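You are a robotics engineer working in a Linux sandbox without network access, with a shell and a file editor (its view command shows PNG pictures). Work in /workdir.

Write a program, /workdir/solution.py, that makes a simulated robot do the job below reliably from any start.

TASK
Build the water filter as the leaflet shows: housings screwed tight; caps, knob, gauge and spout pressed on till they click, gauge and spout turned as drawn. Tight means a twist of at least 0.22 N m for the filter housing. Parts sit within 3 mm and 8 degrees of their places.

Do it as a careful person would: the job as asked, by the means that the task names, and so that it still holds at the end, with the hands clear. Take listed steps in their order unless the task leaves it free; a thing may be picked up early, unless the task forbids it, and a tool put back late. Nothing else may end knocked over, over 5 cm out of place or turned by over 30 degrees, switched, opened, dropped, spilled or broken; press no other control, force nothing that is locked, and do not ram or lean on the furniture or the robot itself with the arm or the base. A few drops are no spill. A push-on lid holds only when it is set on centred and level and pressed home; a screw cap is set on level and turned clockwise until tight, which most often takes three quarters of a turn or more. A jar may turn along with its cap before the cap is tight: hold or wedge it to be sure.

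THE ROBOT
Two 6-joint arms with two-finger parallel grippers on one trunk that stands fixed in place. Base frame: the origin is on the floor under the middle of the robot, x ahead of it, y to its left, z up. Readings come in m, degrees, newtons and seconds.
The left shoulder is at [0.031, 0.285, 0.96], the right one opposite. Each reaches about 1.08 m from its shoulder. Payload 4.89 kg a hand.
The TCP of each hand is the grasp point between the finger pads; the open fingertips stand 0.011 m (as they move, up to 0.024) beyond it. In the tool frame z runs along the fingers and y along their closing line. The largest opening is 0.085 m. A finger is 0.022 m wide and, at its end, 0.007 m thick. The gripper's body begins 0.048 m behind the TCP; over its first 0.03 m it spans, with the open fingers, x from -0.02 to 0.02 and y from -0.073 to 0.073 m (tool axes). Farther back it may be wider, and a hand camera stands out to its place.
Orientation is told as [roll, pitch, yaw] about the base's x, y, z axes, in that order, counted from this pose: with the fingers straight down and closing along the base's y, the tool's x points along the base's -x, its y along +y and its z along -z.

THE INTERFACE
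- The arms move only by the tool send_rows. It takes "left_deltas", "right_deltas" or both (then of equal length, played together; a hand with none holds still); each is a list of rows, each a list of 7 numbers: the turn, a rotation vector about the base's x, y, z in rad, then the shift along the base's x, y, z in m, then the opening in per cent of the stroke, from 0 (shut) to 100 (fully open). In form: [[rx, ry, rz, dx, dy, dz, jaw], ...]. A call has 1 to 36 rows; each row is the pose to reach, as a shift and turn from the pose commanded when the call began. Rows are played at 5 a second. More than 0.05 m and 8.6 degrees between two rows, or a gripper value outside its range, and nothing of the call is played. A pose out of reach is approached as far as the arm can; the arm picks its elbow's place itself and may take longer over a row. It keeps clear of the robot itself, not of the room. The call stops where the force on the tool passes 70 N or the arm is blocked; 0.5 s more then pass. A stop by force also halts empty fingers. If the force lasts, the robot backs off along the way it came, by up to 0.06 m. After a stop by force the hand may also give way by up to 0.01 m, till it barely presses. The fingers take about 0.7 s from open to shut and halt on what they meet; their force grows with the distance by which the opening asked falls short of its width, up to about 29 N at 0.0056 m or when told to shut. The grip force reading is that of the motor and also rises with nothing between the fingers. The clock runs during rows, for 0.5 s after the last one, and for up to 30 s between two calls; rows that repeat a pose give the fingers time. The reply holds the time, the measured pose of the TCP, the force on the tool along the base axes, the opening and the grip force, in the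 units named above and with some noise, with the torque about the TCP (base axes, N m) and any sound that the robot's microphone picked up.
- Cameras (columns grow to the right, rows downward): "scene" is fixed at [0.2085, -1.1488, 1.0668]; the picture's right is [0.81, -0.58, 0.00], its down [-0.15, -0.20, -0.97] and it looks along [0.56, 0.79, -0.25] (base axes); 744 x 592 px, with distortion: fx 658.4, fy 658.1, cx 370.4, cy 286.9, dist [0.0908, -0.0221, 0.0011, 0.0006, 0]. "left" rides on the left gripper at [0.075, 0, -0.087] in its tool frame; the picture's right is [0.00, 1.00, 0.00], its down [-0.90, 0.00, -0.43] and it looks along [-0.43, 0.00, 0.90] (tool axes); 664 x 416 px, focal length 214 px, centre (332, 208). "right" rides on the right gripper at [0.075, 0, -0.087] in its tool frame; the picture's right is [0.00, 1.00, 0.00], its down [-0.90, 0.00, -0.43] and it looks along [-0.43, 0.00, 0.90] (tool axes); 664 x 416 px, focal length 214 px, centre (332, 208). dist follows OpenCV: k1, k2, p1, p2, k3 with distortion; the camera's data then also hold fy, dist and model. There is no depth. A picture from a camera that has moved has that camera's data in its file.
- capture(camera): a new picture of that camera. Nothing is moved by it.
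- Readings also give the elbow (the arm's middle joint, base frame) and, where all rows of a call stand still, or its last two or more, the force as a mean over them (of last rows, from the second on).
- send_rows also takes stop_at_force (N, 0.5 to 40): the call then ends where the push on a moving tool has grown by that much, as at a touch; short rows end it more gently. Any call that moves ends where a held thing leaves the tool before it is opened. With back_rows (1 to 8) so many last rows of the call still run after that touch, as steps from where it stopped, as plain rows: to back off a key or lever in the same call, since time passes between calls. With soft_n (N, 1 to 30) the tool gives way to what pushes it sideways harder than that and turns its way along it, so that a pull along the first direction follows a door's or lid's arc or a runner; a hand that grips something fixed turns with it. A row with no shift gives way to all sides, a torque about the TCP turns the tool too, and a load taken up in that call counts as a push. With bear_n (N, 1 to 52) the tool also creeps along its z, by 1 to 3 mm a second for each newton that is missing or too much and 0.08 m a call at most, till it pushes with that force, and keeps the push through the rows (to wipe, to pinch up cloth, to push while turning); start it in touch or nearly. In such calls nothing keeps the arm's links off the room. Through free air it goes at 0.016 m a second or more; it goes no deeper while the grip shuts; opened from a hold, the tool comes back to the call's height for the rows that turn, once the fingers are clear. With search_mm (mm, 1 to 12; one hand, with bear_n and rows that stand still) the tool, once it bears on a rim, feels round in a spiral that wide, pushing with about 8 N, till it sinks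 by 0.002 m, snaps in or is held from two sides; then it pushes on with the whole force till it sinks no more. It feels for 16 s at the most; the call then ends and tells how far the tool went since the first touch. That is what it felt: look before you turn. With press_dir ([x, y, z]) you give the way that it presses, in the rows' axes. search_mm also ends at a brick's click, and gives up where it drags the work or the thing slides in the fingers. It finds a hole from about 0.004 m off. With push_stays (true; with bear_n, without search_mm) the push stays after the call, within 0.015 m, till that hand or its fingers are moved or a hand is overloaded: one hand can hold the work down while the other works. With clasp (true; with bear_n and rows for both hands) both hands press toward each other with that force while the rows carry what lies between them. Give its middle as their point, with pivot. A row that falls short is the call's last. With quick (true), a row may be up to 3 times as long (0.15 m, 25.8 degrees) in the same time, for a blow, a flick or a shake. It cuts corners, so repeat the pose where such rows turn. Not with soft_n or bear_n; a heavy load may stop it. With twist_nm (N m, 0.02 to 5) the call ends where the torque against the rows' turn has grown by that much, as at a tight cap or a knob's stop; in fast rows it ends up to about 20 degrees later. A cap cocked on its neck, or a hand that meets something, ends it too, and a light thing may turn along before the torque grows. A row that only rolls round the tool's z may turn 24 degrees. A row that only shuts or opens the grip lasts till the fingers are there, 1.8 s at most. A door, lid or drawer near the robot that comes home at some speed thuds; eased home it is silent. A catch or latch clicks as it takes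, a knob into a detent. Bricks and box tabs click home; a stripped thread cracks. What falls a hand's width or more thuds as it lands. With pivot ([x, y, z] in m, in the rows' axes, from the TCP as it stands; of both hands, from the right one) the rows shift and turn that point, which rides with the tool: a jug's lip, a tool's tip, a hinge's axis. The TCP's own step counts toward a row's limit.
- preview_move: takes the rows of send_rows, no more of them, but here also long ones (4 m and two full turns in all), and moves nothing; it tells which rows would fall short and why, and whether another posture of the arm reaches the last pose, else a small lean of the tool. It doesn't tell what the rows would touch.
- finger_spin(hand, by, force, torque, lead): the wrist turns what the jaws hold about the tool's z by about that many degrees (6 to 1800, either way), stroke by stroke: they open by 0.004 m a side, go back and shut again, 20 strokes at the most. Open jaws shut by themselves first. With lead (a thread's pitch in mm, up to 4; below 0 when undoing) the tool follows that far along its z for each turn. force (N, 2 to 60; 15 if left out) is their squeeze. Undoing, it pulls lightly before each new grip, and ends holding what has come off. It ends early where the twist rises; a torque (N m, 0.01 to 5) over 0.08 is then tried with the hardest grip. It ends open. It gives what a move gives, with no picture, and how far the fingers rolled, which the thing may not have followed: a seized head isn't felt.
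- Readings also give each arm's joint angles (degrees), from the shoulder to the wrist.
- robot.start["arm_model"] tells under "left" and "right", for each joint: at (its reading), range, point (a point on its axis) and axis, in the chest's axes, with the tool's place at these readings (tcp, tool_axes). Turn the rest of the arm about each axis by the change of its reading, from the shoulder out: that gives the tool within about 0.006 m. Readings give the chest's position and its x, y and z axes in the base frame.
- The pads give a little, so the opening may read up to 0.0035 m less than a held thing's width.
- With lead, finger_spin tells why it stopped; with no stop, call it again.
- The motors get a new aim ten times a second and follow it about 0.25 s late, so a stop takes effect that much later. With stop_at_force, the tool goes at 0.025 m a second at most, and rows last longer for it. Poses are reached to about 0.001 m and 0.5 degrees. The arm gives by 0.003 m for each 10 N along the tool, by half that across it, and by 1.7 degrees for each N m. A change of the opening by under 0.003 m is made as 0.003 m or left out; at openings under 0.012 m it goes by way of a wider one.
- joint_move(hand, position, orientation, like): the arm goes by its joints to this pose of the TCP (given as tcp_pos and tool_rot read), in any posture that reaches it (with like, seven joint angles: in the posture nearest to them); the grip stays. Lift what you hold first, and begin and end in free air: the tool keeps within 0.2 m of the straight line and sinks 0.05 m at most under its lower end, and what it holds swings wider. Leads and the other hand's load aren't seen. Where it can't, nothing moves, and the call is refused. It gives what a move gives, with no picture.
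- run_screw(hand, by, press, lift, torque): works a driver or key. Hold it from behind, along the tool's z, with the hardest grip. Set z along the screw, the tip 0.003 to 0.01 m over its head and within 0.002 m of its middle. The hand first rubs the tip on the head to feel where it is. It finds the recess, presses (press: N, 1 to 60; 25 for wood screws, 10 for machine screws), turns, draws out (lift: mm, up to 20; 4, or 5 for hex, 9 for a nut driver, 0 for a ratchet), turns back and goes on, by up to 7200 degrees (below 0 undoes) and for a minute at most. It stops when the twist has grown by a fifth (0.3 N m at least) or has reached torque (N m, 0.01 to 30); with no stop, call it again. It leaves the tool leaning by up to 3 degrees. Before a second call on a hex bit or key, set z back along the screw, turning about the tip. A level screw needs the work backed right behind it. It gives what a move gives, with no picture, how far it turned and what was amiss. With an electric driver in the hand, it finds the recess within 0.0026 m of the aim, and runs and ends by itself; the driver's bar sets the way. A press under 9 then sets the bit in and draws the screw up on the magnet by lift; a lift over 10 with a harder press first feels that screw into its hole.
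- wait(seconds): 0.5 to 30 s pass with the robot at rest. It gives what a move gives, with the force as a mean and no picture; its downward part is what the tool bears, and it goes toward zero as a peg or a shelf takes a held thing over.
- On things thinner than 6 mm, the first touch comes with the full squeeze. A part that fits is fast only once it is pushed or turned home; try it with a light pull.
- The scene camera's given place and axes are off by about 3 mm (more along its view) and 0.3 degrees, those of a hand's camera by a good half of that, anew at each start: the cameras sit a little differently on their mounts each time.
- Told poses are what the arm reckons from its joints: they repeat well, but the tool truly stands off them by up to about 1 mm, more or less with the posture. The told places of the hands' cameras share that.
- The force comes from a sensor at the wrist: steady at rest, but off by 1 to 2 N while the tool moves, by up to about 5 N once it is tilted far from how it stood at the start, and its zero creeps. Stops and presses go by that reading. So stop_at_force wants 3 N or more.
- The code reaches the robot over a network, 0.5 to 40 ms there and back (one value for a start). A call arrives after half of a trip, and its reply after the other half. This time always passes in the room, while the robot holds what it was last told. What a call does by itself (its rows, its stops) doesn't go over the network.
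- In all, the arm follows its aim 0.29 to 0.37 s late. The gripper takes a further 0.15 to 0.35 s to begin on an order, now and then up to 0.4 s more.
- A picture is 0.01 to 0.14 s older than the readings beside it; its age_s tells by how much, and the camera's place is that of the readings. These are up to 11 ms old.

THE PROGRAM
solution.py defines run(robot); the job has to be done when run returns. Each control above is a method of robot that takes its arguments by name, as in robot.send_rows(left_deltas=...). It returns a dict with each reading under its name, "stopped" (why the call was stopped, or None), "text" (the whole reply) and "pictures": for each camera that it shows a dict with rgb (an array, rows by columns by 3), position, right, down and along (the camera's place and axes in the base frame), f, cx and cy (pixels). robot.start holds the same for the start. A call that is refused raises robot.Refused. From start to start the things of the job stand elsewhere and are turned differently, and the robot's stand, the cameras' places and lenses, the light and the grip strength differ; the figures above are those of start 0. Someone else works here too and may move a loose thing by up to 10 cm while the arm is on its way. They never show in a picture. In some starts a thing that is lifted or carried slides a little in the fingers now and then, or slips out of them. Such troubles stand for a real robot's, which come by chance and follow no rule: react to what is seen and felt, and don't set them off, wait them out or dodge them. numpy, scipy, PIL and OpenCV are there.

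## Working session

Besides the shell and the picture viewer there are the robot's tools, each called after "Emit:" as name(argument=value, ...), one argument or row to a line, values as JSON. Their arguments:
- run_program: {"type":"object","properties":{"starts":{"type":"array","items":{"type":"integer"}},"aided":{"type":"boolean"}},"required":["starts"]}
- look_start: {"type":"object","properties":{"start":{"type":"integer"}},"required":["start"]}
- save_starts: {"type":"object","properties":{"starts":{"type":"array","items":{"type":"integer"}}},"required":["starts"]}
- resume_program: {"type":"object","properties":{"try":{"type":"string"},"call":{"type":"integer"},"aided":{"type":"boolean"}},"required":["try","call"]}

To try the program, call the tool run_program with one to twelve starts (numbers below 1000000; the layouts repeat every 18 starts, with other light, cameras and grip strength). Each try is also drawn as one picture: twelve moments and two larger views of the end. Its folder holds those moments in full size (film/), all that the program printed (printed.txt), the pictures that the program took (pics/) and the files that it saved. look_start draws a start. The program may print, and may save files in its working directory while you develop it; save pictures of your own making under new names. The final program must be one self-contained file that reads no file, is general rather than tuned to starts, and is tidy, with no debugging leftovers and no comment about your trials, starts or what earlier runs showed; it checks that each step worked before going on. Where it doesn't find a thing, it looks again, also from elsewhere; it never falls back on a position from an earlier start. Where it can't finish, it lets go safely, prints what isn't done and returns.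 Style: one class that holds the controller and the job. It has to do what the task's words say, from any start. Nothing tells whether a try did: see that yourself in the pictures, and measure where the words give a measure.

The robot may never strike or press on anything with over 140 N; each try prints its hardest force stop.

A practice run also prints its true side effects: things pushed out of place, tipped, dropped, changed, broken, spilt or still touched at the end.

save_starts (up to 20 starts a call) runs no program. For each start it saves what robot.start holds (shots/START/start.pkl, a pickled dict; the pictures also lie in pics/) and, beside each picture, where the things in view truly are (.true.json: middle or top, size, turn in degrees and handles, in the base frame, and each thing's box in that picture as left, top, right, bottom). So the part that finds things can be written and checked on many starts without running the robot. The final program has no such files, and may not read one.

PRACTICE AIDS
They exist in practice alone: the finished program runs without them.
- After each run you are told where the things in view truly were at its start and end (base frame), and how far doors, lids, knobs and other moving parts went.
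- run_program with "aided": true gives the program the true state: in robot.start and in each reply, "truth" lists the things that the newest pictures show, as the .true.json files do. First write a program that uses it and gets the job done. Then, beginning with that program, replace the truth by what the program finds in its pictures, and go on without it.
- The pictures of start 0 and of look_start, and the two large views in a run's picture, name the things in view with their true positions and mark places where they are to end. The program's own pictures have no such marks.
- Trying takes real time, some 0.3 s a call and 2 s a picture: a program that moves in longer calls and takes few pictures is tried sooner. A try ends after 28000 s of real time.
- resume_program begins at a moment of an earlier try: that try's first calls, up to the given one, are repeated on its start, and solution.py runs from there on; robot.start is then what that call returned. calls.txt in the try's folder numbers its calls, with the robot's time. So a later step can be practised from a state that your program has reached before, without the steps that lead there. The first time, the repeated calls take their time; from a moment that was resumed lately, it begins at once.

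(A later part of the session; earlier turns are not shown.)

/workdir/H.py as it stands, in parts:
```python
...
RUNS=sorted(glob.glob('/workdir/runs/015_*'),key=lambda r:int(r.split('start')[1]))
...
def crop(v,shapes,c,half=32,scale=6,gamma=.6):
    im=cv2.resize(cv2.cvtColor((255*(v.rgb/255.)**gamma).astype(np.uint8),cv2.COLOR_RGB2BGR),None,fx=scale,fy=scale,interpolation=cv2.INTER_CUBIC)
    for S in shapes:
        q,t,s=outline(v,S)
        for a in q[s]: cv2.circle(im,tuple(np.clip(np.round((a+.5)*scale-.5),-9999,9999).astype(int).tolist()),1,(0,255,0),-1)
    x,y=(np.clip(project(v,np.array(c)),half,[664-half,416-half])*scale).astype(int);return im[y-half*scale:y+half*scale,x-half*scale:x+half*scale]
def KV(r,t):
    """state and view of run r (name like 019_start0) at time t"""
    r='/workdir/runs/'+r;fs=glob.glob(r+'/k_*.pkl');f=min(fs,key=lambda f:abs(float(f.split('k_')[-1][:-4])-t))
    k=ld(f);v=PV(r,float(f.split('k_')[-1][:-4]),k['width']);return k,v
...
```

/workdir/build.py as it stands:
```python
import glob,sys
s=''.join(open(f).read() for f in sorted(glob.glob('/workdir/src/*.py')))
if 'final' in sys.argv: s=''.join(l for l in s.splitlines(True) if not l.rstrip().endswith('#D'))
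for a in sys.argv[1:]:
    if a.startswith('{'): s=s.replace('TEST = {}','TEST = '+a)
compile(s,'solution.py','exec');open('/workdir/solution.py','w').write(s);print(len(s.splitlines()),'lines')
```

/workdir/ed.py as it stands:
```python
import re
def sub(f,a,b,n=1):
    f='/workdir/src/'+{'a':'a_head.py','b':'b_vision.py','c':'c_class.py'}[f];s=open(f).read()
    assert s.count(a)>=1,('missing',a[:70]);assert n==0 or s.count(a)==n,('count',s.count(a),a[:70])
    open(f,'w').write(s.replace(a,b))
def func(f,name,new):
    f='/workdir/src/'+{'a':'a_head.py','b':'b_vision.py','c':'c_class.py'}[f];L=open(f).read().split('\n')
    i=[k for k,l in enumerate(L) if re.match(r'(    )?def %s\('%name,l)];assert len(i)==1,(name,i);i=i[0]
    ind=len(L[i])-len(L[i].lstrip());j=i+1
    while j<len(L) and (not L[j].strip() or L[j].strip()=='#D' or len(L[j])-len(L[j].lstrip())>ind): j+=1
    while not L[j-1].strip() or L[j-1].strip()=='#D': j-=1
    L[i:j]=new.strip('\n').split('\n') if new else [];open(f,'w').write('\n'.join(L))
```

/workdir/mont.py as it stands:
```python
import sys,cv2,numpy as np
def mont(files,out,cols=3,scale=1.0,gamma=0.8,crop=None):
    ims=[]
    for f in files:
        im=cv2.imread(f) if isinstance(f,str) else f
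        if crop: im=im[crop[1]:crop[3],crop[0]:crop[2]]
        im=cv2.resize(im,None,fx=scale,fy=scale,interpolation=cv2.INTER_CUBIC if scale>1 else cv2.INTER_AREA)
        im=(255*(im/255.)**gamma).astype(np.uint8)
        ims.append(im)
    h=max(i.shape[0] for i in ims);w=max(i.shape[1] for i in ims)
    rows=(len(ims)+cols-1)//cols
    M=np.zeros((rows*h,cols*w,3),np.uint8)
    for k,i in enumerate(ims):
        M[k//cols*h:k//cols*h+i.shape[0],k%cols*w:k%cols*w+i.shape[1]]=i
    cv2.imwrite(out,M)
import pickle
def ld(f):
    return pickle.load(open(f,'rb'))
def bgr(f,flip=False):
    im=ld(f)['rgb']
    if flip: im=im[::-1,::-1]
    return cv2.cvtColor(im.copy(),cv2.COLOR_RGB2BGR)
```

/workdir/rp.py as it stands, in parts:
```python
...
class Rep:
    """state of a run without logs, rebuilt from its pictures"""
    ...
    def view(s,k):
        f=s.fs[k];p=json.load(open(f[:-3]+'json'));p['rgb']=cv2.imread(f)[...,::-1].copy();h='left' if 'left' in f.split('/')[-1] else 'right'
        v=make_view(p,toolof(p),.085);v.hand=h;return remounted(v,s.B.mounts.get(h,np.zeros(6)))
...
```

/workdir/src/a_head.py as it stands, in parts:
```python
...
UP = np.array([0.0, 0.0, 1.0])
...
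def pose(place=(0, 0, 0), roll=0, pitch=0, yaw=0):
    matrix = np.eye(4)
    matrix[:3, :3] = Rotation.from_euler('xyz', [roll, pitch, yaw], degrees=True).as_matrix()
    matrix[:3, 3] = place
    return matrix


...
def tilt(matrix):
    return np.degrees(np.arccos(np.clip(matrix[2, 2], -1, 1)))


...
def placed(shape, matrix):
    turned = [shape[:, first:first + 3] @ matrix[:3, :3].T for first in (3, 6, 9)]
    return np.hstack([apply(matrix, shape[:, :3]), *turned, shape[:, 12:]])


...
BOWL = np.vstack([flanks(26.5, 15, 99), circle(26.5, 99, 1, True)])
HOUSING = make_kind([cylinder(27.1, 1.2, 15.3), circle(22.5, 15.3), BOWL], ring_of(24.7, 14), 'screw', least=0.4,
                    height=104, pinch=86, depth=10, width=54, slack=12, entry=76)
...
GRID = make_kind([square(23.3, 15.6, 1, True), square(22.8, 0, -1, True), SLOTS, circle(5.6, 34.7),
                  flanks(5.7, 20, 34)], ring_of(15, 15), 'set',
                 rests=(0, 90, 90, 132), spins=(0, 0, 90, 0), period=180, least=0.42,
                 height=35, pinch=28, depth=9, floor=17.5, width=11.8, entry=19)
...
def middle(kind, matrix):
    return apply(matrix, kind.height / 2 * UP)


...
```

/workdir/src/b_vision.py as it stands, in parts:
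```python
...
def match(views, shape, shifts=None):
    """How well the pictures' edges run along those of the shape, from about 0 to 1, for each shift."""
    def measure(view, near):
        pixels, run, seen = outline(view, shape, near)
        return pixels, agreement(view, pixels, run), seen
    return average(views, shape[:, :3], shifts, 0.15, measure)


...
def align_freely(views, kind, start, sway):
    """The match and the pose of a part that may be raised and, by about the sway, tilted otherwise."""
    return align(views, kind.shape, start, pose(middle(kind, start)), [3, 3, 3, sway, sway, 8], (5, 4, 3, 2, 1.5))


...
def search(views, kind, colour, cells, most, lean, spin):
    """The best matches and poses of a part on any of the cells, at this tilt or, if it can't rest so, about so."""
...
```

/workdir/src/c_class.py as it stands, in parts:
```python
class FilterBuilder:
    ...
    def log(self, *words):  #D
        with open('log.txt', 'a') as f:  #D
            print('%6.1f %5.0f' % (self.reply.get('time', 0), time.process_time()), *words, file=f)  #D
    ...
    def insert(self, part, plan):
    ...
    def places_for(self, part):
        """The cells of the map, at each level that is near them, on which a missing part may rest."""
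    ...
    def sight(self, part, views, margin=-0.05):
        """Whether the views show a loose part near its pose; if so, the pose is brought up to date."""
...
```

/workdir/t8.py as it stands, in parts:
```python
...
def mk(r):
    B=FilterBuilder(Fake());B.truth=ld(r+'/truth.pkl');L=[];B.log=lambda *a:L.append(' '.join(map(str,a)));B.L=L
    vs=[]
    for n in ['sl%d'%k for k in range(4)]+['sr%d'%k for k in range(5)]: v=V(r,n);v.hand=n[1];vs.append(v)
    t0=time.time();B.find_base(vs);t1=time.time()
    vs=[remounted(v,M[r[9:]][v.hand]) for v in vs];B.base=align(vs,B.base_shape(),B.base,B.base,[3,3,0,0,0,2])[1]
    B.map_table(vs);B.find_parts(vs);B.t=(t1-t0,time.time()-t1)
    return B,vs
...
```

```bash
cd /workdir; grep -E "==|SETB|GAVE|rearr|plan|search|sight3|make room|\*|END|neighb" runs/030_start2024/log.txt | cut -c1-230 | head -90; cat pv.py
```

```text
 444.4     6 == housing 1
 464.0    11    sight3 0.38 [730.9  13.4 790. ] tilt 0.0 yaw 0.1 
 485.9    37    search housing 1 [(0.35, 81, [678.0, 106.0, 753.0]), (0.31, 72, [753.0, 94.0, 751.0]), (0.26, 90, [805.0, 45.0, 737.0])]
 527.8    41    sight3 0.46 [677.5 107.5 753.3] tilt 79.8 yaw -52.1 err [0.5 0.5 0.3] yaw -84 tilt 81
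 527.8    60    search housing 3 [(0.37, 72, [753.0, 95.0, 751.0]), (0.29, 90, [804.0, 46.0, 737.0])]
 527.8    60    neighbour housing 3 0.05 [(np.float64(0.47), array([0.753, 0.095, 0.751]))] [0.751 0.185 0.771]
 527.8   199    rearrange 90 [0.664 0.17  0.746] 180 12
 527.8   199    plan right cost 9.7 lean 90 yaw 132 -> -0 [-11.8  -4.3  86. ] gaps 2 1000
 590.2   199    * None stopped in row 10 (right hand): the force on the tool changed by as mu
 593.4   199 == housing 1
 615.6   203    sight3 0.59 [612.9 173.8 746.1] tilt 90.0 yaw 179.8 err [-0.1 -0.2  1.1] yaw 88 tilt 91
 615.6   205    rearrange 0 [0.624 0.194 0.719] -97 1
 615.6   205    plan left cost 5.1 lean 45 yaw -0 -> 3 [-7.5  0.  93.5] gaps 1000 31
 644.5   205    * None stopped in row 10 (left hand): the force on the tool changed by as muc
 647.5   205 == housing 1
 663.9   209    sight3 0.79 [624.6 194.5 771. ] tilt 0.0 yaw 0.2 err [ 0.6 -0.5 -0. ] yaw 168 tilt 0
 663.9   225    search housing 2 [(0.3, 90, [805.0, 45.0, 737.0]), (0.21, 134, [751.0, 68.0, 792.0])]
 663.9   225    neighbour housing 2 0.06 [(np.float64(0.41), array([0.805, 0.047, 0.737]))] [0.742 0.271 0.771]
 663.9   225    plan left cost 0.0 lean 0 yaw 0 -> 3 [ 0.   0.  96.6] gaps 1000 16
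 706.8   226    * None stopped in row 28 (left hand): the force on the tool changed by as muc
 832.2   226    * None stopped in row 21 (left hand): the torque grew by the amount asked; th
 845.2   226 == housing 2
 862.5   230    sight3 0.33 [806.2  45.3 737.1] tilt 90.0 yaw -90.5 
 862.5   247 SETBACK there is no way to grip it
 862.5   247 == housing 2
 910.9   252    sight3 0.36 [806.   45.2 737.1] tilt 90.0 yaw -90.7 
 910.9   269 SETBACK there is no way to grip it
 910.9   269 == housing 2
 959.3   273    sight3 0.35 [806.   45.5 737.1] tilt 90.0 yaw -90.7 
 959.3   291 SETBACK there is no way to grip it
 959.3   291 == housing 2
1009.0   296    sight3 0.35 [806.   45.2 737.1] tilt 90.0 yaw -90.6 
1009.0   314 SETBACK there is no way to grip it
1009.0   314 == housing 2
1058.8   319    sight3 0.35 [806.1  45.3 737.1] tilt 90.0 yaw -90.5 
1058.8   335 SETBACK there is no way to grip it
1058.8   335 == housing 2
1107.0   340    sight3 0.34 [806.   45.1 737.1] tilt 90.0 yaw -90.6 
1107.0   355 SETBACK there is no way to grip it
1107.0   355 == housing 2
1107.0   355 GAVE UP housing 2 the housing 2 could not be fitted
1127.9   355 == housing 3
1145.7   360    sight3 0.47 [754.3  97.3 750.7] tilt 70.7 yaw -83.3 err [ 0.3  0.3 -0.3] yaw -156 tilt 72
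1145.7   486    rearrange 90 [0.682 0.137 0.746] 60 11
1145.7   486    plan left cost 7.4 lean 80 yaw -76 -> 60 [-9.8 -3.6 87.8] gaps 4 1000
1211.2   486    * None stopped in row 10 (left hand): the force on the tool changed by as muc
1214.4   486 == housing 3
1231.1   491    sight3 0.58 [706.1 183.8 746.1] tilt 90.0 yaw 59.6 err [ 1.1 -0.2  0.1] yaw -30 tilt 90
1231.1   492    rearrange 0 [0.684 0.17  0.719] -97 1
1231.1   492    plan left cost 5.5 lean 45 yaw 60 -> 3 [-7.5  0.  93.5] gaps 1000 1000
1259.9   493    * None stopped in row 10 (left hand): the force on the tool changed by as muc
1262.9   493 == housing 3
1278.5   497    sight3 0.76 [685.3 170.7 771. ] tilt 0.0 yaw 0.1 err [ 0.3 -0.3  0. ] yaw -71 tilt 0
1278.5   498    plan left cost 0.0 lean 0 yaw 0 -> 3 [ 0.   0.  96.6] gaps 1000 16
1308.4   498    * None stopped in row 26 (left hand): the force on the tool changed by as muc
1434.5   498    * None stopped in row 21 (left hand): the torque grew by the amount asked; th
1454.3   499 END ['housing 2', 'white cap', 'black cap', 'blue cap', 'gauge', 'knob', 'drip tray', 'drip grid', 'spout']
import sys,glob,cv2,numpy as np
r='runs/'+sys.argv[1];ts=[float(l.split()[1]) for l in open(r+'/calls.txt') if 'capture' in l]
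fs=sorted((x for x in glob.glob(r+'/pics/*.png') if '/000_' not in x),key=lambda x:int(x.split('/')[-1].split('_')[0]))
t0,t1=map(float,sys.argv[2:4]);I=[(t,f) for t,f in zip(ts,fs) if t0<=t<=t1][::int(sys.argv[4]) if len(sys.argv)>4 else 1][:9];ims=[]
for t,f in I:
    im=(255*(cv2.imread(f)/255.)**.6).astype(np.uint8)[:340,60:604];cv2.putText(im,'%.0f'%t,(5,20),0,.7,(0,255,255),2);ims.append(im)
while len(ims)%3: ims.append(ims[0]*0)
cv2.imwrite('m.png',np.vstack([np.hstack(ims[i:i+3]) for i in range(0,len(ims),3)]));print([t for t,f in I])
```

```bash
cd /workdir && python3 pv.py 030_start2024 845 864; sed -n 1,8p runs/030_start2024/log.txt | cut -c1-200; grep -c capture runs/030_start2024/calls.txt; ls runs/030_start2024/pics/*.png | wc -l
```

```text
 444.4     1       base edges 902 0.06
 444.4     6       base scanned 0.61 [  3.2 -15.7]
 444.4     6    base [  3.2 -15.7] 0.61 [ 685.7 -121.9  736. ] tilt 0.0 yaw -97.5 err [ 0.7 -0.9  0. ] yaw -97 tilt 0
 444.4     6 == housing 1
 464.0    11    identified [(0.27, 1), (0.21, 170), (0.21, 172), (0.16, 179), (0.13, 164), (0.13, 146), (0.12, 163), (0.12, 10)]
 464.0    11    sight3 0.38 [730.9  13.4 790. ] tilt 0.0 yaw 0.1 
 485.9    37    search housing 1 [(0.35, 81, [678.0, 106.0, 753.0]), (0.31, 72, [753.0, 94.0, 751.0]), (0.26, 90, [805.0, 45.0, 737.0])]
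 527.8    41    identified [(0.35, 80), (0.35, 80), (0.32, 88), (0.28, 78), (0.25, 88), (0.23, 99), (0.22, 100), (0.2, 91)]
139
68Traceback (most recent call last):
  File "/workdir/pv.py", line 8, in <module>
    cv2.imwrite('m.png',np.vstack([np.hstack(ims[i:i+3]) for i in range(0,len(ims),3)]));print([t for t,f in I])
                        ~~~~~~~~~^^^^^^^^^^^^^^^^^^^^^^^^^^^^^^^^^^^^^^^^^^^^^^^^^^^^^^
    return _nx.concatenate(arrs, 0, dtype=dtype, casting=casting)
           ~~~~~~~~~~~~~~~^^^^^^^^^^^^^^^^^^^^^^^^^^^^^^^^^^^^^^^
ValueError: need at least one array to concatenate
```

View /workdir/m.png

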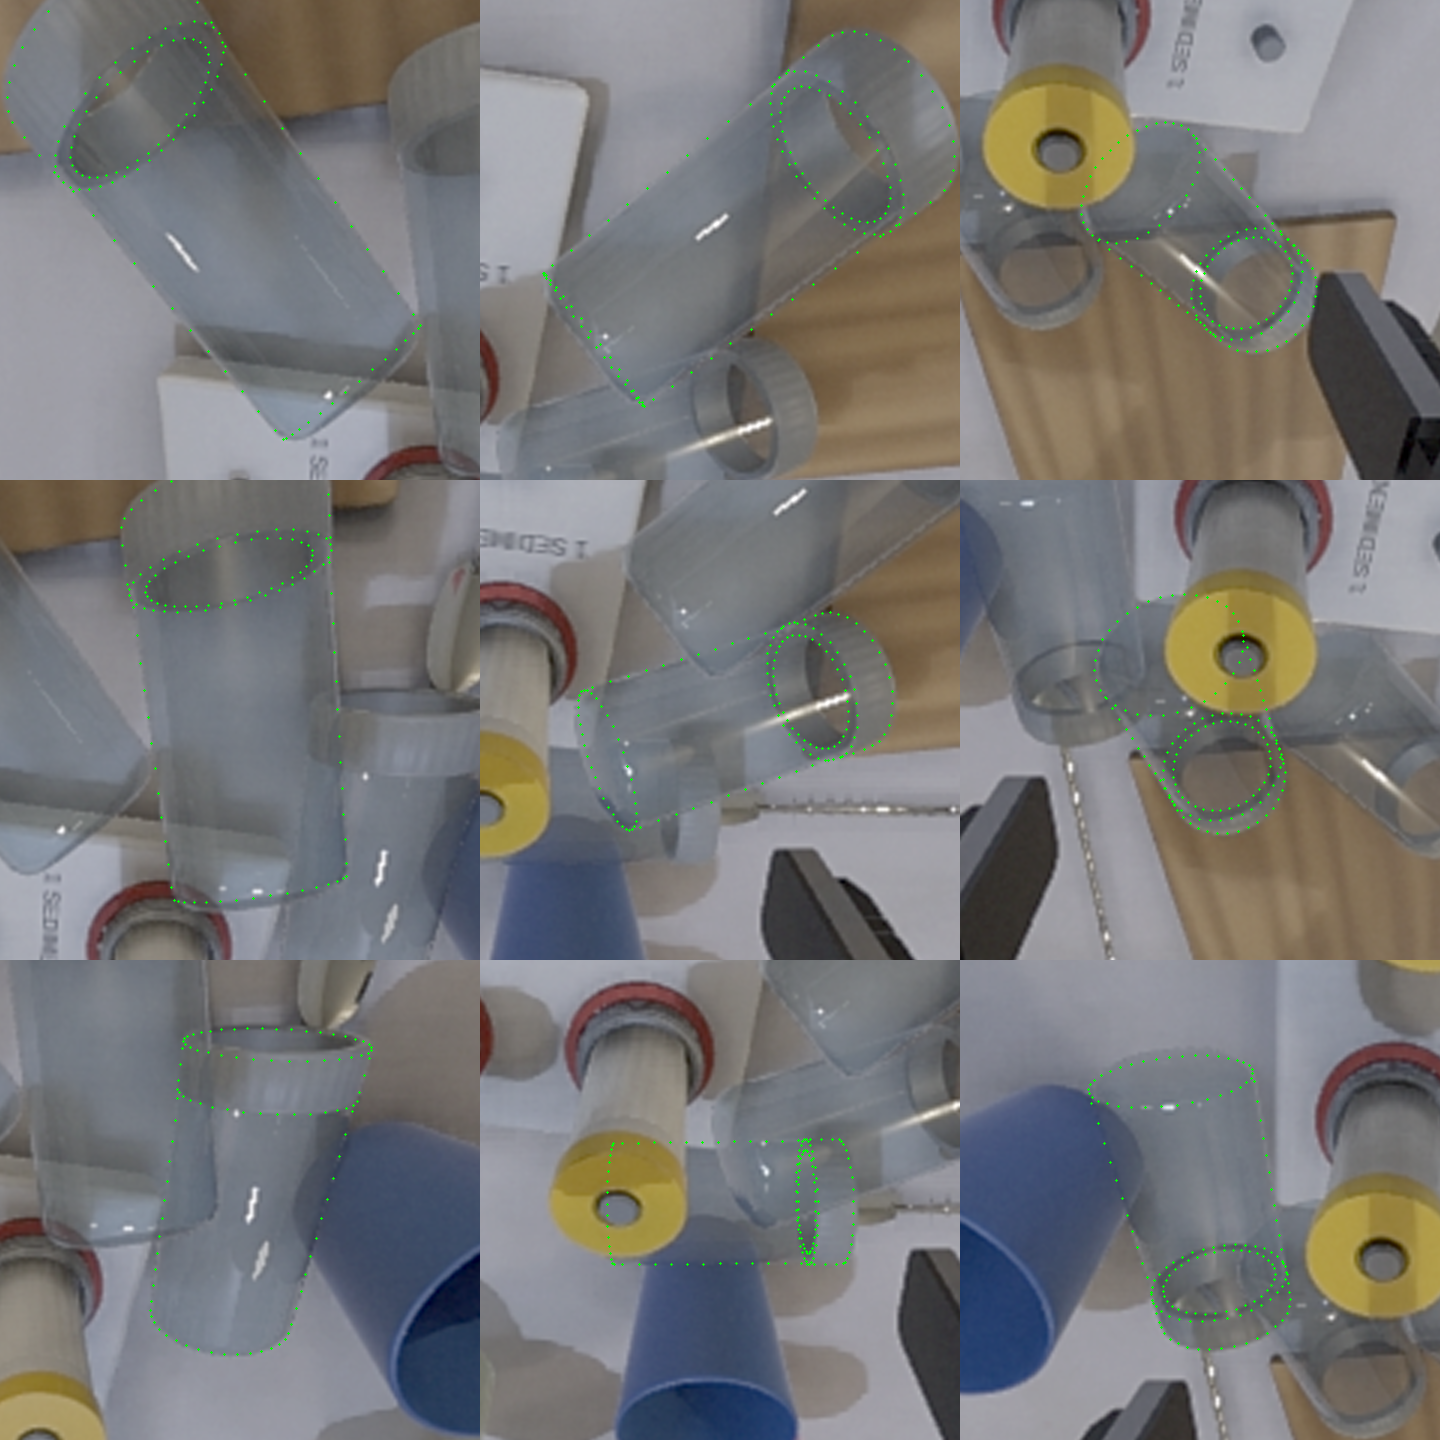

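```bash
cd /workdir && cat > t42.py <<'E'
from H import *
import re
out=[]
for r in sorted(glob.glob('/workdir/runs/02[3-7]_*')):
    if not os.path.exists(r+'/log.txt') or not glob.glob(r+'/k_*'): continue
    cur='';n=r.split('/')[-1];row=[]
    for l in open(r+'/log.txt'):
        if '==' in l: cur=l
        m=re.search(r'sight(\d) (\S+) \[(.*?)\] tilt (\S+)',l)
        if m and 'housing' in cur and float(m.group(4))<1 and m.group(1) in '12':
            t=float(l.split()[0]);k=int(m.group(1))
            ts=sorted(float(f.split('k_')[-1][:-4]) for f in glob.glob(r+'/k_*'));ts=[x for x in ts if x<t+.05][-k:]
            V=[KV(n,x)[1] for x in ts];c=np.array(m.group(3).split(),float)/1000
            T=pose(c-.052*UP);row.append('%s:%s/%.2f'%(k,m.group(2),match(V,placed(BOWL,T))[0]))
    if row: print(n,*row,flush=True)
E
python3 t42.py
```

```text
023_start1 1:0.69/0.62 2:0.73/0.67 1:0.69/0.62 2:0.74/0.67 1:0.68/0.63 2:0.60/0.54
023_start14 1:0.66/0.59 2:0.71/0.63 1:0.66/0.57 2:0.72/0.61
023_start3 1:0.63/0.57 2:0.65/0.58 1:0.60/0.53 2:0.63/0.56
023_start9 1:0.63/0.56 2:0.66/0.58 1:0.64/0.55 2:0.67/0.56
024_start1008 1:0.69/0.63 2:0.75/0.66 1:0.69/0.62 2:0.74/0.65 1:0.68/0.60 2:0.72/0.63
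024_start1009 1:0.56/0.50 2:0.60/0.52 1:0.56/0.49 2:0.60/0.51 1:0.55/0.47 2:0.55/0.52
024_start1010 1:0.71/0.66 2:0.76/0.68 1:0.69/0.64 2:0.74/0.64 1:0.69/0.63 2:0.72/0.63
024_start1011 1:0.68/0.64 2:0.73/0.67 1:0.70/0.61 2:0.75/0.65 1:0.68/0.61 2:0.74/0.66
024_start1012 1:0.70/0.64 2:0.75/0.68 1:0.68/0.63 2:0.73/0.66 1:0.67/0.64 2:0.72/0.65
024_start1014 1:0.64/0.56 2:0.68/0.59 1:0.63/0.55 2:0.67/0.56 1:0.63/0.57 2:0.66/0.59
024_start1016 1:0.69/0.64 2:0.74/0.67 1:0.68/0.63 2:0.73/0.68 1:0.06/-0.03
024_start1018 1:0.66/0.59 2:0.70/0.61 1:0.68/0.62 2:0.72/0.64 1:0.08/-0.00
024_start1020 1:0.64/0.58 2:0.68/0.60 1:0.64/0.59 2:0.70/0.63 1:0.65/0.60 2:0.69/0.62
024_start1024 1:0.63/0.55 2:0.68/0.59 1:0.64/0.57 2:0.68/0.60
024_start1025 1:0.67/0.62 2:0.72/0.66 1:0.63/0.58 2:0.67/0.61 1:0.62/0.54 2:0.68/0.62
```

```bash
cd /workdir && python3 - <<'E'
from ed import *
func('b','lacks_bowl','''
def lacks_bowl(views, kind, found):
    """Whether a housing matches by its collar alone, as it also does on other things or the wrong way round."""
    return kind is HOUSING and match(views, placed(BOWL, found))[0] < 0.2
''')
E
python3 build.py; cat t30.py; for p in 019 021 024; do python3 t30.py $p; done 2>&1 | cut -c1-200 | head -70; grep -h -i "slip\|slid" runs/028*/printed.txt; (python3 t8.py 0 > o1.txt 2>&1 & python3 t8.py 1 > o2.txt 2>&1; wait); cat o1.txt o2.txt | cut -c1-200
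```

```text
1802 lines
import glob,re,collections,sys
car=collections.Counter();sl=collections.Counter()
for f in sorted(glob.glob('/workdir/runs/%s*/log.txt'%(sys.argv[1] if len(sys.argv)>1 else ''))):
    cur='x';L=open(f).read().split('\n');out=[]
    for i,l in enumerate(L):
        if '== ' in l: cur=l.split('== ')[1].strip() or 'x'
        key=(cur.strip(' 123').split() or ['x'])[-1]
        if ' plan ' in l: car[key]+=1
        if 'left the tool' in l and not any('INJECT' in x for x in L[i:i+2]):
            m=re.search(r'row \d+',l);out.append('DROP %s t=%s %s'%(cur,l.split()[0],m and m.group(0)));sl[key]+=1
        m=re.search(r'in hand \[(.*)\] ([\d.]+) deg',l)
        if m:
            v=list(map(float,m.group(1).split()))
            if max(map(abs,v))>2.5: out.append('slide %s t=%s %s %s'%(cur,l.split()[0],v,m.group(2)))
    if out: print(f.split('/')[-2],' | '.join(out)[:330])
print(car,sl)
019_start11 slide spout t=1211.4 [6.4, 0.4, 6.9] 0.3
019_start13 DROP knob t=1065.7 row 5 | slide spout t=1226.3 [8.3, 1.0, 19.8] 0.5 | slide spout t=1249.9 [60.0, -0.4, -16.5] 30.3
019_start16 DROP housing 1 t=412.3 row 5 | slide blue cap t=1237.4 [-6.6, 0.2, -1.6] 0.1 | slide blue cap t=1260.7 [5.0, 0.0, 2.1] 0.1 | slide blue cap t=1421.2 [-6.2, 0.1, 3.9] 0.0 | slide blue cap t
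019_start3 slide black cap t=884.4 [-4.8, 0.1, 6.0] 0.2
019_start7 slide drip grid t=1273.6 [-7.0, 0.1, 16.1] 0.9
019_start9 DROP seal 1 t=90.1 row 12
Counter({'cap': 44, 'seal': 34, 'housing': 34, 'cartridge': 33, 'ring': 33, 'grid': 15, 'knob': 13, 'spout': 12, 'gauge': 11, 'tray': 11}) Counter({'knob': 1, 'housing': 1, 'cap': 1, 'seal': 1})
Counter({'cap': 25, 'knob': 6, 'tray': 6, 'gauge': 4, 'grid': 3, 'spout': 1}) Counter()
024_start1011 DROP seal 2 t=116.6 row 8
024_start1022 slide seal 1 t=89.8 [-1.7, 0.3, 6.1] 0.1 | DROP seal 2 t=120.5 row 16 | DROP seal 2 t=177.1 row 12
024_start1024 DROP housing 1 t=340.8 row 5 | slide drip tray t=1256.8 [2.1, -0.1, 4.7] 1.5
Counter({'seal': 37, 'housing': 36, 'cap': 35, 'cartridge': 33, 'ring': 33, 'grid': 13, 'tray': 12, 'gauge': 11, 'knob': 11, 'spout': 11}) Counter({'seal': 3, 'housing': 1})
gauge: it has slid too far in the fingers.
mineral cartridge: it slipped out of the fingers.
housing 1: it slipped out of the fingers.
housing 2: it slipped out of the fingers.
housing 1: it slipped out of the fingers.
_start1 [ 2. 11.]    base 0.57 [ 687.2 -155.1  736. ] tilt 0.0 yaw -92.3 err [-1.8  0.9  0. ] yaw -92 tilt 0
    housing 1 0.72, 0 0.67, 0 0.65, 0 | drip grid 0.54, 0 | spout 0.53, 3
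     differs centring ring 1 171.4 0
     differs centring ring 3 171.4 0
     differs housing 1 171.9 0
     differs housing 3 171.9 0
_start3 [ 1. 12.]    base 0.45 [760.2 -52.7 736. ] tilt 0.0 yaw -90.0 err [ 0.2 -2.7  0. ] yaw -90 tilt 0
    housing 1 0.65, 0 0.6, 0 0.53, 0 | drip grid 0.47, 0 | spout 0.57, 3
     differs centring ring 1 172.5 0
     differs centring ring 3 172.5 0
     differs housing 1 172.0 0
     differs housing 3 172.0 0
_start5 [ 2. 12.]    base 0.65 [705.4 -96.9 736. ] tilt 0.0 yaw -86.5 err [-0.6  1.1  0. ] yaw -86 tilt 0
    housing 1 0.74, 0 0.71, 0 0.61, 0 | drip grid 0.61, 0 0.43, 0 | spout 0.52, 3
     differs centring ring 1 171.3 0
     differs centring ring 3 171.3 0
     differs housing 1 172.0 0
     differs housing 3 172.0 0
_start7 [ 1. 11.]    base 0.58 [731.   53.8 736. ] tilt 0.0 yaw -93.1 err [-1.   0.8  0. ] yaw -93 tilt 0
    housing 1 0.7, 0 0.64, 0 0.61, 0 | drip grid 0.57, 0 | spout 0.54, 3
     differs centring ring 1 171.4 0
     differs centring ring 3 171.4 0
     differs housing 1 171.9 0
     differs housing 3 171.9 0
start15 [ 2. 11.]    base 0.55 [ 734.4 -158.2  736. ] tilt 0.0 yaw -89.0 err [-0.6 -1.2  0. ] yaw -89 tilt 0
    housing 1 0.56, 0 0.55, 0 0.52, 0 | drip grid 0.66, 0 | spout 0.51, 3
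     differs centring ring 1 171.9 0
     differs centring ring 3 171.9 0
     differs housing 1 172.2 0
     differs housing 3 172.2 0
start17 [ 2. 74.]    base 0.58 [702.4 -11.9 736. ] tilt 0.0 yaw -91.2 err [1.4 0.1 0. ] yaw -91 tilt 0
    housing 1 0.7, 0 0.69, 0 0.64, 0 | drip grid 0.4, 136 0.37, 0 | spout 0.51, 3
     differs centring ring 1 172.0 0
     differs centring ring 3 172.0 0
     differs housing 1 172.1 0
     differs housing 3 172.1 0
     differs drip grid 173.8 138
_start2 [ 1. 12.]    base 0.55 [ 863.5 -107.7  736. ] tilt 0.0 yaw -92.4 err [-0.5 -1.7  0. ] yaw -92 tilt 0
    housing 1 0.59, 0 0.59, 0 0.55, 0 | drip grid 0.55, 0 | spout 0.57, 3
     differs centring ring 1 172.1 0
     differs centring ring 3 172.1 0
     differs housing 1 172.1 0
     differs housing 3 172.1 0
_start4 [ 2. 11.]    base 0.51 [ 730.3 -100.2  736. ] tilt 0.0 yaw -90.3 err [0.3 1.8 0. ] yaw -90 tilt 0
    housing 1 0.71, 0 0.69, 0 0.62, 0 | drip grid 0.66, 0 | spout 0.56, 3
     differs centring ring 1 171.9 0
     differs centring ring 3 171.9 0
     differs housing 1 172.0 0
     differs housing 3 172.0 0
_start6 [ 1. 12.]    base 0.52 [797.8 -59.  736. ] tilt 0.0 yaw -92.7 err [-0.2  2.   0. ] yaw -93 tilt 0
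    housing 1 0.64, 0 0.6, 0 0.57, 0 | drip grid 0.5, 0 | spout 0.57, 3
     differs centring ring 1 172.2 0
     differs centring ring 3 172.2 0
     differs housing 1 171.9 0
     differs housing 3 171.9 0
_start8 [ 1. 10.]    base 0.44 [ 683.5 -109.1  736. ] tilt 0.0 yaw -94.4 err [ 1.5 -3.1  0. ] yaw -95 tilt 0
    housing 1 0.61, 0 0.61, 0 0.55, 0 | drip grid 0.53, 0 | spout 0.54, 3
     differs centring ring 1 172.1 0
     differs centring ring 3 172.1 0
     differs housing 1 172.2 0
     differs housing 3 172.2 0
start16 [ 2. 12.]    base 0.55 [ 811.7 -107.3  736. ] tilt 0.0 yaw -86.9 err [-0.3  1.7  0. ] yaw -87 tilt 0
    housing 1 0.48, 0 0.48, 0 0.47, 0 | drip grid 0.6, 0 | spout 0.57, 3
     differs centring ring 1 171.9 0
     differs centring ring 3 171.9 0
     differs housing 1 171.7 0
     differs housing 3 171.7 0
   found blue cap 0.00 [ 849.2 -594.5  718.6] tilt 0.0 yaw -0.0 err [-9.8 24.5 -0.5] yaw 12 tilt 0
start18 [ 1. 12.]    base 0.46 [768.4 -90.5 736. ] tilt 0.0 yaw -92.7 err [1.4 0.5 0. ] yaw -93 tilt 0
    housing 1 0.71, 0 0.67, 0 0.57, 0 | drip grid 0.51, 0 | spout 0.51, 3
     differs centring ring 1 172.2 0
     differs centring ring 3 172.2 0
     differs housing 1 172.0 0
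     differs housing 3 172.0 0
```

```bash
cd /workdir && grep -H "search drip grid" runs/*/log.txt | awk '$2<120' | sed 's/runs.//; s/.log.txt//' | cut -c1-190 | tail -45; python3 - <<'E'
import sys;sys.path.insert(0,'/workdir')
from t8 import *
r=[r for r in RUNS if r.endswith('start17')][0]
B,vs=mk(r);p=B.parts[18];print(p.name,p.pose[:3,3],[l[:3,3] for l in p.leads])
ims=[]
for T in (p.pose,p.leads[0]):
    c=middle(GRID,T);near=sorted(vs,key=lambda v:norm(v.place-c))[:4]
    ims.append(np.hstack([crop(v,[placed(GRID.shape,T)],c,40,4) for v in near]))
cv2.imwrite('/workdir/m.png',np.vstack(ims))
E
```

```text
023_start4:  53.7    12    search drip grid [(0.6, 0, [698.0, -564.0, 736.0])]
023_start5:  54.9    11    search drip grid [(0.54, 0, [665.0, -594.0, 727.0])]
023_start6:  54.2    11    search drip grid [(0.5, 0, [812.0, -605.0, 727.0])]
023_start8:  54.2    11    search drip grid [(0.49, 0, [735.0, -620.0, 727.0])]
023_start9:  55.0    11    search drip grid [(0.53, 0, [656.0, -519.0, 727.0])]
024_start1008:  55.5    12    search drip grid [(0.56, 0, [731.0, -636.0, 727.0])]
024_start1009:  53.8    12    search drip grid [(0.45, 0, [771.0, -664.0, 727.0])]
024_start1009:1363.6    67    search drip grid [(0.44, 0, [730.0, -659.0, 727.0])]
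024_start1010:  53.6    13    search drip grid [(0.56, 0, [847.0, -565.0, 736.0])]
024_start1011:  53.0    13    search drip grid [(0.44, 0, [822.0, -509.0, 736.0])]
024_start1012:  55.5    12    search drip grid [(0.57, 0, [698.0, -564.0, 736.0])]
024_start1014:  53.5    13    search drip grid [(0.48, 0, [813.0, -605.0, 727.0])]
024_start1016:  54.6    12    search drip grid [(0.6, 0, [736.0, -620.0, 727.0])]
024_start1018:  55.8    13    search drip grid [(0.64, 0, [731.0, -427.0, 736.0])]
024_start1020:  55.6    12    search drip grid [(0.52, 0, [712.0, -570.0, 727.0])]
024_start1022:  53.6    13    search drip grid [(0.58, 0, [726.0, -622.0, 727.0])]
024_start1024:  53.2    13    search drip grid [(0.56, 0, [749.0, -616.0, 727.0])]
024_start1025:  56.0    63    search drip grid [(0.46, 114, [559.0, -302.0, 730.0]), (0.38, 0, [761.0, -501.0, 727.0])]
024_start1025:1132.2   105    search drip grid []
025_start0:  56.1    12    search drip grid [(0.63, 0, [733.0, -637.0, 727.0])]
025_start1009:  53.7    12    search drip grid [(0.47, 0, [771.0, -664.0, 727.0])]
025_start1011:  52.9    12    search drip grid [(0.46, 0, [822.0, -509.0, 736.0])]
025_start1022:  52.9    13    search drip grid [(0.61, 0, [726.0, -622.0, 727.0])]
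025_start13:  55.2    12    search drip grid [(0.57, 0, [860.0, -640.0, 727.0])]
025_start15:  52.9    12    search drip grid [(0.65, 0, [679.0, -552.0, 736.0])]
025_start16:  54.7    13    search drip grid [(0.59, 0, [750.0, -616.0, 727.0])]
025_start17:  56.1    78    search drip grid [(0.37, 0, [762.0, -501.0, 727.0])]
025_start2:  54.5    14    search drip grid [(0.58, 0, [848.0, -564.0, 736.0])]
025_start5:  54.8    12    search drip grid [(0.59, 0, [665.0, -594.0, 727.0])]
025_start7:  56.3    12    search drip grid [(0.57, 0, [771.0, -410.0, 736.0])]
025_start9:  54.7    12    search drip grid [(0.59, 0, [656.0, -520.0, 727.0])]
026_start1010:  53.5    14    search drip grid [(0.57, 0, [847.0, -564.0, 736.0])]
026_start1016:  54.1    11    search drip grid [(0.65, 0, [736.0, -620.0, 727.0])]
026_start2:  54.7    13    search drip grid [(0.58, 0, [848.0, -564.0, 736.0])]
026_start20:  55.9    12    search drip grid [(0.53, 0, [847.0, -566.0, 736.0])]
026_start23:  54.0    12    search drip grid [(0.59, 0, [664.0, -596.0, 727.0])]
026_start38:  54.0    13    search drip grid [(0.56, 0, [848.0, -566.0, 736.0])]
026_start41:  54.0    12    search drip grid [(0.6, 0, [666.0, -594.0, 727.0])]
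026_start5:  55.0    12    search drip grid [(0.58, 0, [665.0, -594.0, 727.0])]
027_start1016:  54.2    13    search drip grid [(0.66, 0, [736.0, -620.0, 727.0])]
027_start2:  54.9    14    search drip grid [(0.58, 0, [848.0, -564.0, 736.0])]
027_start20:  56.3    14    search drip grid [(0.51, 0, [847.0, -566.0, 736.0])]
027_start23:  53.9    13    search drip grid [(0.62, 0, [664.0, -596.0, 727.0])]
027_start38:  54.5    12    search drip grid [(0.56, 0, [848.0, -566.0, 736.0])]
027_start41:  54.5    12    search drip grid [(0.58, 0, [666.0, -594.0, 727.0])]
drip grid [ 0.84 -0.65  0.74] [array([ 0.76, -0.5 ,  0.71])]
```

View /workdir/m.png

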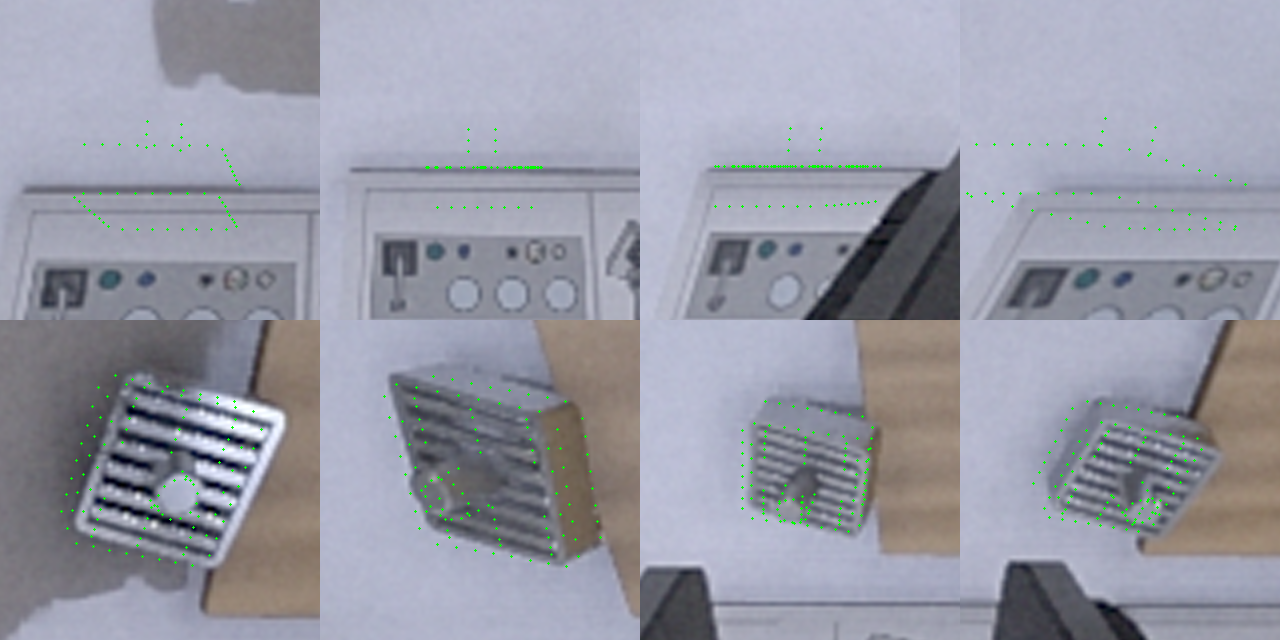

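```bash
cd /workdir && cat > t43.py <<'E'
from rp import *
import H
for r in sys.argv[1:]:
    R=Rep(r);B=R.B;V=[R.view(k) for k in range(9)];p=B.parts[18];print(r,'back',B.back,p.pose[:3,3],tilt(p.pose));p.pose=None;homes=B.homes;B.homes=[]
    cells=B.places_for(p)
    for s,T in search(V,GRID,'grey',cells,6,0,0):
        s2,T2=align_freely(V,GRID,T,8);s3,T3=align_freely(V,GRID,T2,8)
        print('  %.2f'%s,T[:3,3].round(3),'-> %.2f tilt %.0f'%(s2,tilt(T2)),'-> %.2f tilt %.0f'%(s3,tilt(T3)),middle(GRID,T3).round(3))
E
(python3 t43.py 024_start1025 028_start2016 > o1.txt 2>&1 & python3 t43.py 025_start17 028_start2033 > o2.txt 2>&1; wait); cat o1.txt o2.txt; grep -A14 "== drip grid" runs/024_start1025/log.txt | cut -c1-200 | head -40
```

```text
024_start1025 back 0.8390326705136679 [ 0.56 -0.29  0.74] 112.85541847931654
  0.36 [ 0.76 -0.5   0.71] -> 0.57 tilt 12 -> 0.57 tilt 12 [ 0.76 -0.5   0.73]
028_start2016 back 0.8826670117817454 [ 0.73 -0.64  0.71] 0.0
  0.58 [ 0.73 -0.64  0.71] -> 0.58 tilt 0 -> 0.58 tilt 0 [ 0.73 -0.64  0.73]
025_start17 back 0.8386569476394741 [ 0.76 -0.5   0.71] 8.537736462515939e-07
  0.37 [ 0.76 -0.5   0.71] -> 0.56 tilt 12 -> 0.56 tilt 12 [ 0.76 -0.5   0.73]
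028_start2033 back 0.8394813759631372 [ 0.56 -0.29  0.74] 114.63033475025716
  0.35 [ 0.76 -0.5   0.71] -> 0.53 tilt 11 -> 0.52 tilt 11 [ 0.76 -0.5   0.73]
1094.6    90 == drip grid
1096.9    90    sight1 -0.00 [ 568.5 -307.5  729.6] tilt 114.0 yaw -103.3 
1110.5    95    identified [(0.32, 103), (0.3, 103), (0.27, 98), (0.25, 128), (0.21, 133), (0.21, 98), (0.19, 126), (0.18, 132)]
1110.5    95    sight3 0.35 [ 553.9 -286.4  733.2] tilt 102.8 yaw -0.2 
1132.2   105    search drip grid []
1187.2   178    search drip grid [(0.32, 0, [761.0, -501.0, 727.0]), (0.24, 150, [495.0, -599.0, 729.0])]
1187.2   178    found drip grid 0.00 [ 761.5 -500.7  727.5] tilt 0.0 yaw 162.0 
1236.7   183    identified [(0.42, 11), (0.41, 11), (0.32, 12), (0.28, 1), (0.28, 8), (0.28, 1), (0.28, 133), (0.27, 1)]
1236.7   183    sight3 0.54 [ 759.6 -498.5  732.6] tilt 11.4 yaw -11.9 
1236.7   183    plan right cost 2.9 lean 5 yaw 78 -> -1 [ 0.   1.4 43.6] gaps 1000 7
1243.1   183    sight4 0.56 [ 759.6 -498.5  732.6] tilt 11.4 yaw -11.9 
1248.5   183    width 0.0119 [0.5 0.2 0.4]
1255.1   183       other 0.39 against 0.33 [-0.7  0.1  4.5]
1255.1   183       other 0.36 against 0.33 [-0.9 -0.   1.9]
1255.1   183    held 0.33 [ 668.1 -144.   789.5] tilt 0.8 yaw -90.9 
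```

```bash
cd /workdir && python3 - <<'E'
import glob,re
for f in sorted(glob.glob('runs/0[23]*/log.txt')):
    cur=''
    for l in open(f):
        if '==' in l: cur=l.split('==')[1].strip()
        m=re.search(r'sight([34]) (\S+) \[(.*?)\] tilt (\S+) yaw \S+ ?(.*)',l)
        if m and 6<float(m.group(4))<28: print(f.split('/')[1],l.split()[0],cur,m.group(1),m.group(2),'tilt',m.group(4),m.group(5))
E
```

```text
022_start14 173.1 black cap 3 0.55 tilt 26.5 err [-0.2  0.9  0.1] yaw 111 tilt 25
022_start14 181.2 black cap 4 0.57 tilt 26.5 err [-0.   1.1  0.1] yaw 111 tilt 25
023_start8 149.2 sediment cartridge 3 0.35 tilt 18.2 
024_start1011 159.1 seal 2 3 0.78 tilt 9.9 
024_start1011 165.1 seal 2 4 0.80 tilt 9.9 
024_start1018 670.7 housing 3 3 0.44 tilt 17.9 
024_start1018 678.9 housing 3 4 0.45 tilt 17.9 
024_start1018 712.6 housing 3 3 0.44 tilt 16.7 
024_start1018 720.6 housing 3 4 0.46 tilt 16.7 
024_start1022 162.1 seal 2 3 0.88 tilt 27.6 
024_start1022 166.1 seal 2 4 0.89 tilt 27.6 
024_start1022 221.1 seal 2 3 0.86 tilt 27.1 
024_start1022 251.5 seal 2 3 0.88 tilt 26.7 
024_start1022 281.6 seal 2 3 0.89 tilt 27.0 
024_start1022 311.6 seal 2 3 0.87 tilt 24.9 
024_start1022 341.6 seal 2 3 0.88 tilt 27.2 
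024_start1022 371.7 seal 2 3 0.88 tilt 26.9 
024_start1022 402.0 seal 2 3 0.88 tilt 26.8 
024_start1022 432.1 seal 2 3 0.88 tilt 25.9 
024_start1022 462.3 seal 2 3 0.88 tilt 26.9 
024_start1022 492.7 seal 2 3 0.88 tilt 27.1 
024_start1022 522.7 seal 2 3 0.88 tilt 27.1 
024_start1022 553.1 seal 2 3 0.88 tilt 27.0 
024_start1025 1236.7 drip grid 3 0.54 tilt 11.4 
024_start1025 1243.1 drip grid 4 0.56 tilt 11.4 
025_start17 229.6 drip grid 3 0.65 tilt 11.3 err [ 0.4 -0.   0.7] yaw -12 tilt 11
025_start17 236.7 drip grid 4 0.65 tilt 11.3 err [ 0.4 -0.   0.7] yaw -12 tilt 11
026_start1010 170.8 seal 1 3 0.84 tilt 13.3 err [0.6 1.2 0.6] yaw -53 tilt 14
026_start1010 177.6 seal 1 4 0.87 tilt 13.3 err [0.6 1.2 0.6] yaw -53 tilt 14
026_start1010 257.0 seal 1 3 0.84 tilt 12.9 err [0.4 1.2 0.8] yaw -53 tilt 13
026_start1010 263.9 seal 1 4 0.87 tilt 12.9 err [0.4 1.1 0.8] yaw -53 tilt 13
026_start1016 157.0 seal 1 3 0.86 tilt 20.7 err [-0.3 -0.3  0.2] yaw -81 tilt 22
026_start1016 174.1 seal 1 4 0.88 tilt 20.7 err [-0.2 -0.2  0.2] yaw -81 tilt 22
026_start20 172.2 seal 1 3 0.88 tilt 19.1 err [ 0.3 -0.2  0.3] yaw 126 tilt 19
026_start20 184.7 seal 1 4 0.89 tilt 19.1 err [ 0.4 -0.2  0.3] yaw 126 tilt 19
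026_start20 214.9 seal 1 3 0.90 tilt 16.1 err [-0.2 -0.9 -0.2] yaw 125 tilt 16
026_start20 229.2 seal 1 4 0.91 tilt 16.1 err [-0.2 -0.9 -0.2] yaw 125 tilt 16
026_start20 260.2 seal 1 3 0.91 tilt 14.2 err [ 0.4  0.  -0.1] yaw 125 tilt 14
026_start20 291.1 seal 1 3 0.91 tilt 14.3 err [ 0.5  0.1 -0.3] yaw 125 tilt 14
026_start23 160.0 seal 1 3 0.85 tilt 19.0 err [-0.8 -1.3  0.1] yaw -101 tilt 20
026_start23 181.4 seal 1 4 0.86 tilt 19.0 err [-0.8 -1.3  0.1] yaw -101 tilt 20
026_start38 169.6 seal 1 3 0.88 tilt 16.9 err [-0.3  0.6  0.3] yaw 123 tilt 18
026_start38 199.9 seal 1 3 0.89 tilt 17.0 err [-0.1  0.7  0.7] yaw 123 tilt 18
026_start38 230.7 seal 1 3 0.88 tilt 16.8 err [-0.2  0.5  0.6] yaw 123 tilt 18
026_start38 261.3 seal 1 3 0.89 tilt 17.0 err [-0.2  0.7  0.3] yaw 123 tilt 18
026_start41 213.2 seal 2 3 0.81 tilt 15.3 err [0.7 0.8 0.5] yaw -94 tilt 15
026_start41 232.7 seal 2 4 0.82 tilt 15.3 err [0.7 0.8 0.5] yaw -94 tilt 15
026_start41 419.0 seal 3 3 0.80 tilt 17.7 err [ 0.5  1.  -0.6] yaw -94 tilt 18
026_start41 436.0 seal 3 4 0.80 tilt 17.7 err [ 0.6  1.  -0.6] yaw -94 tilt 18
```

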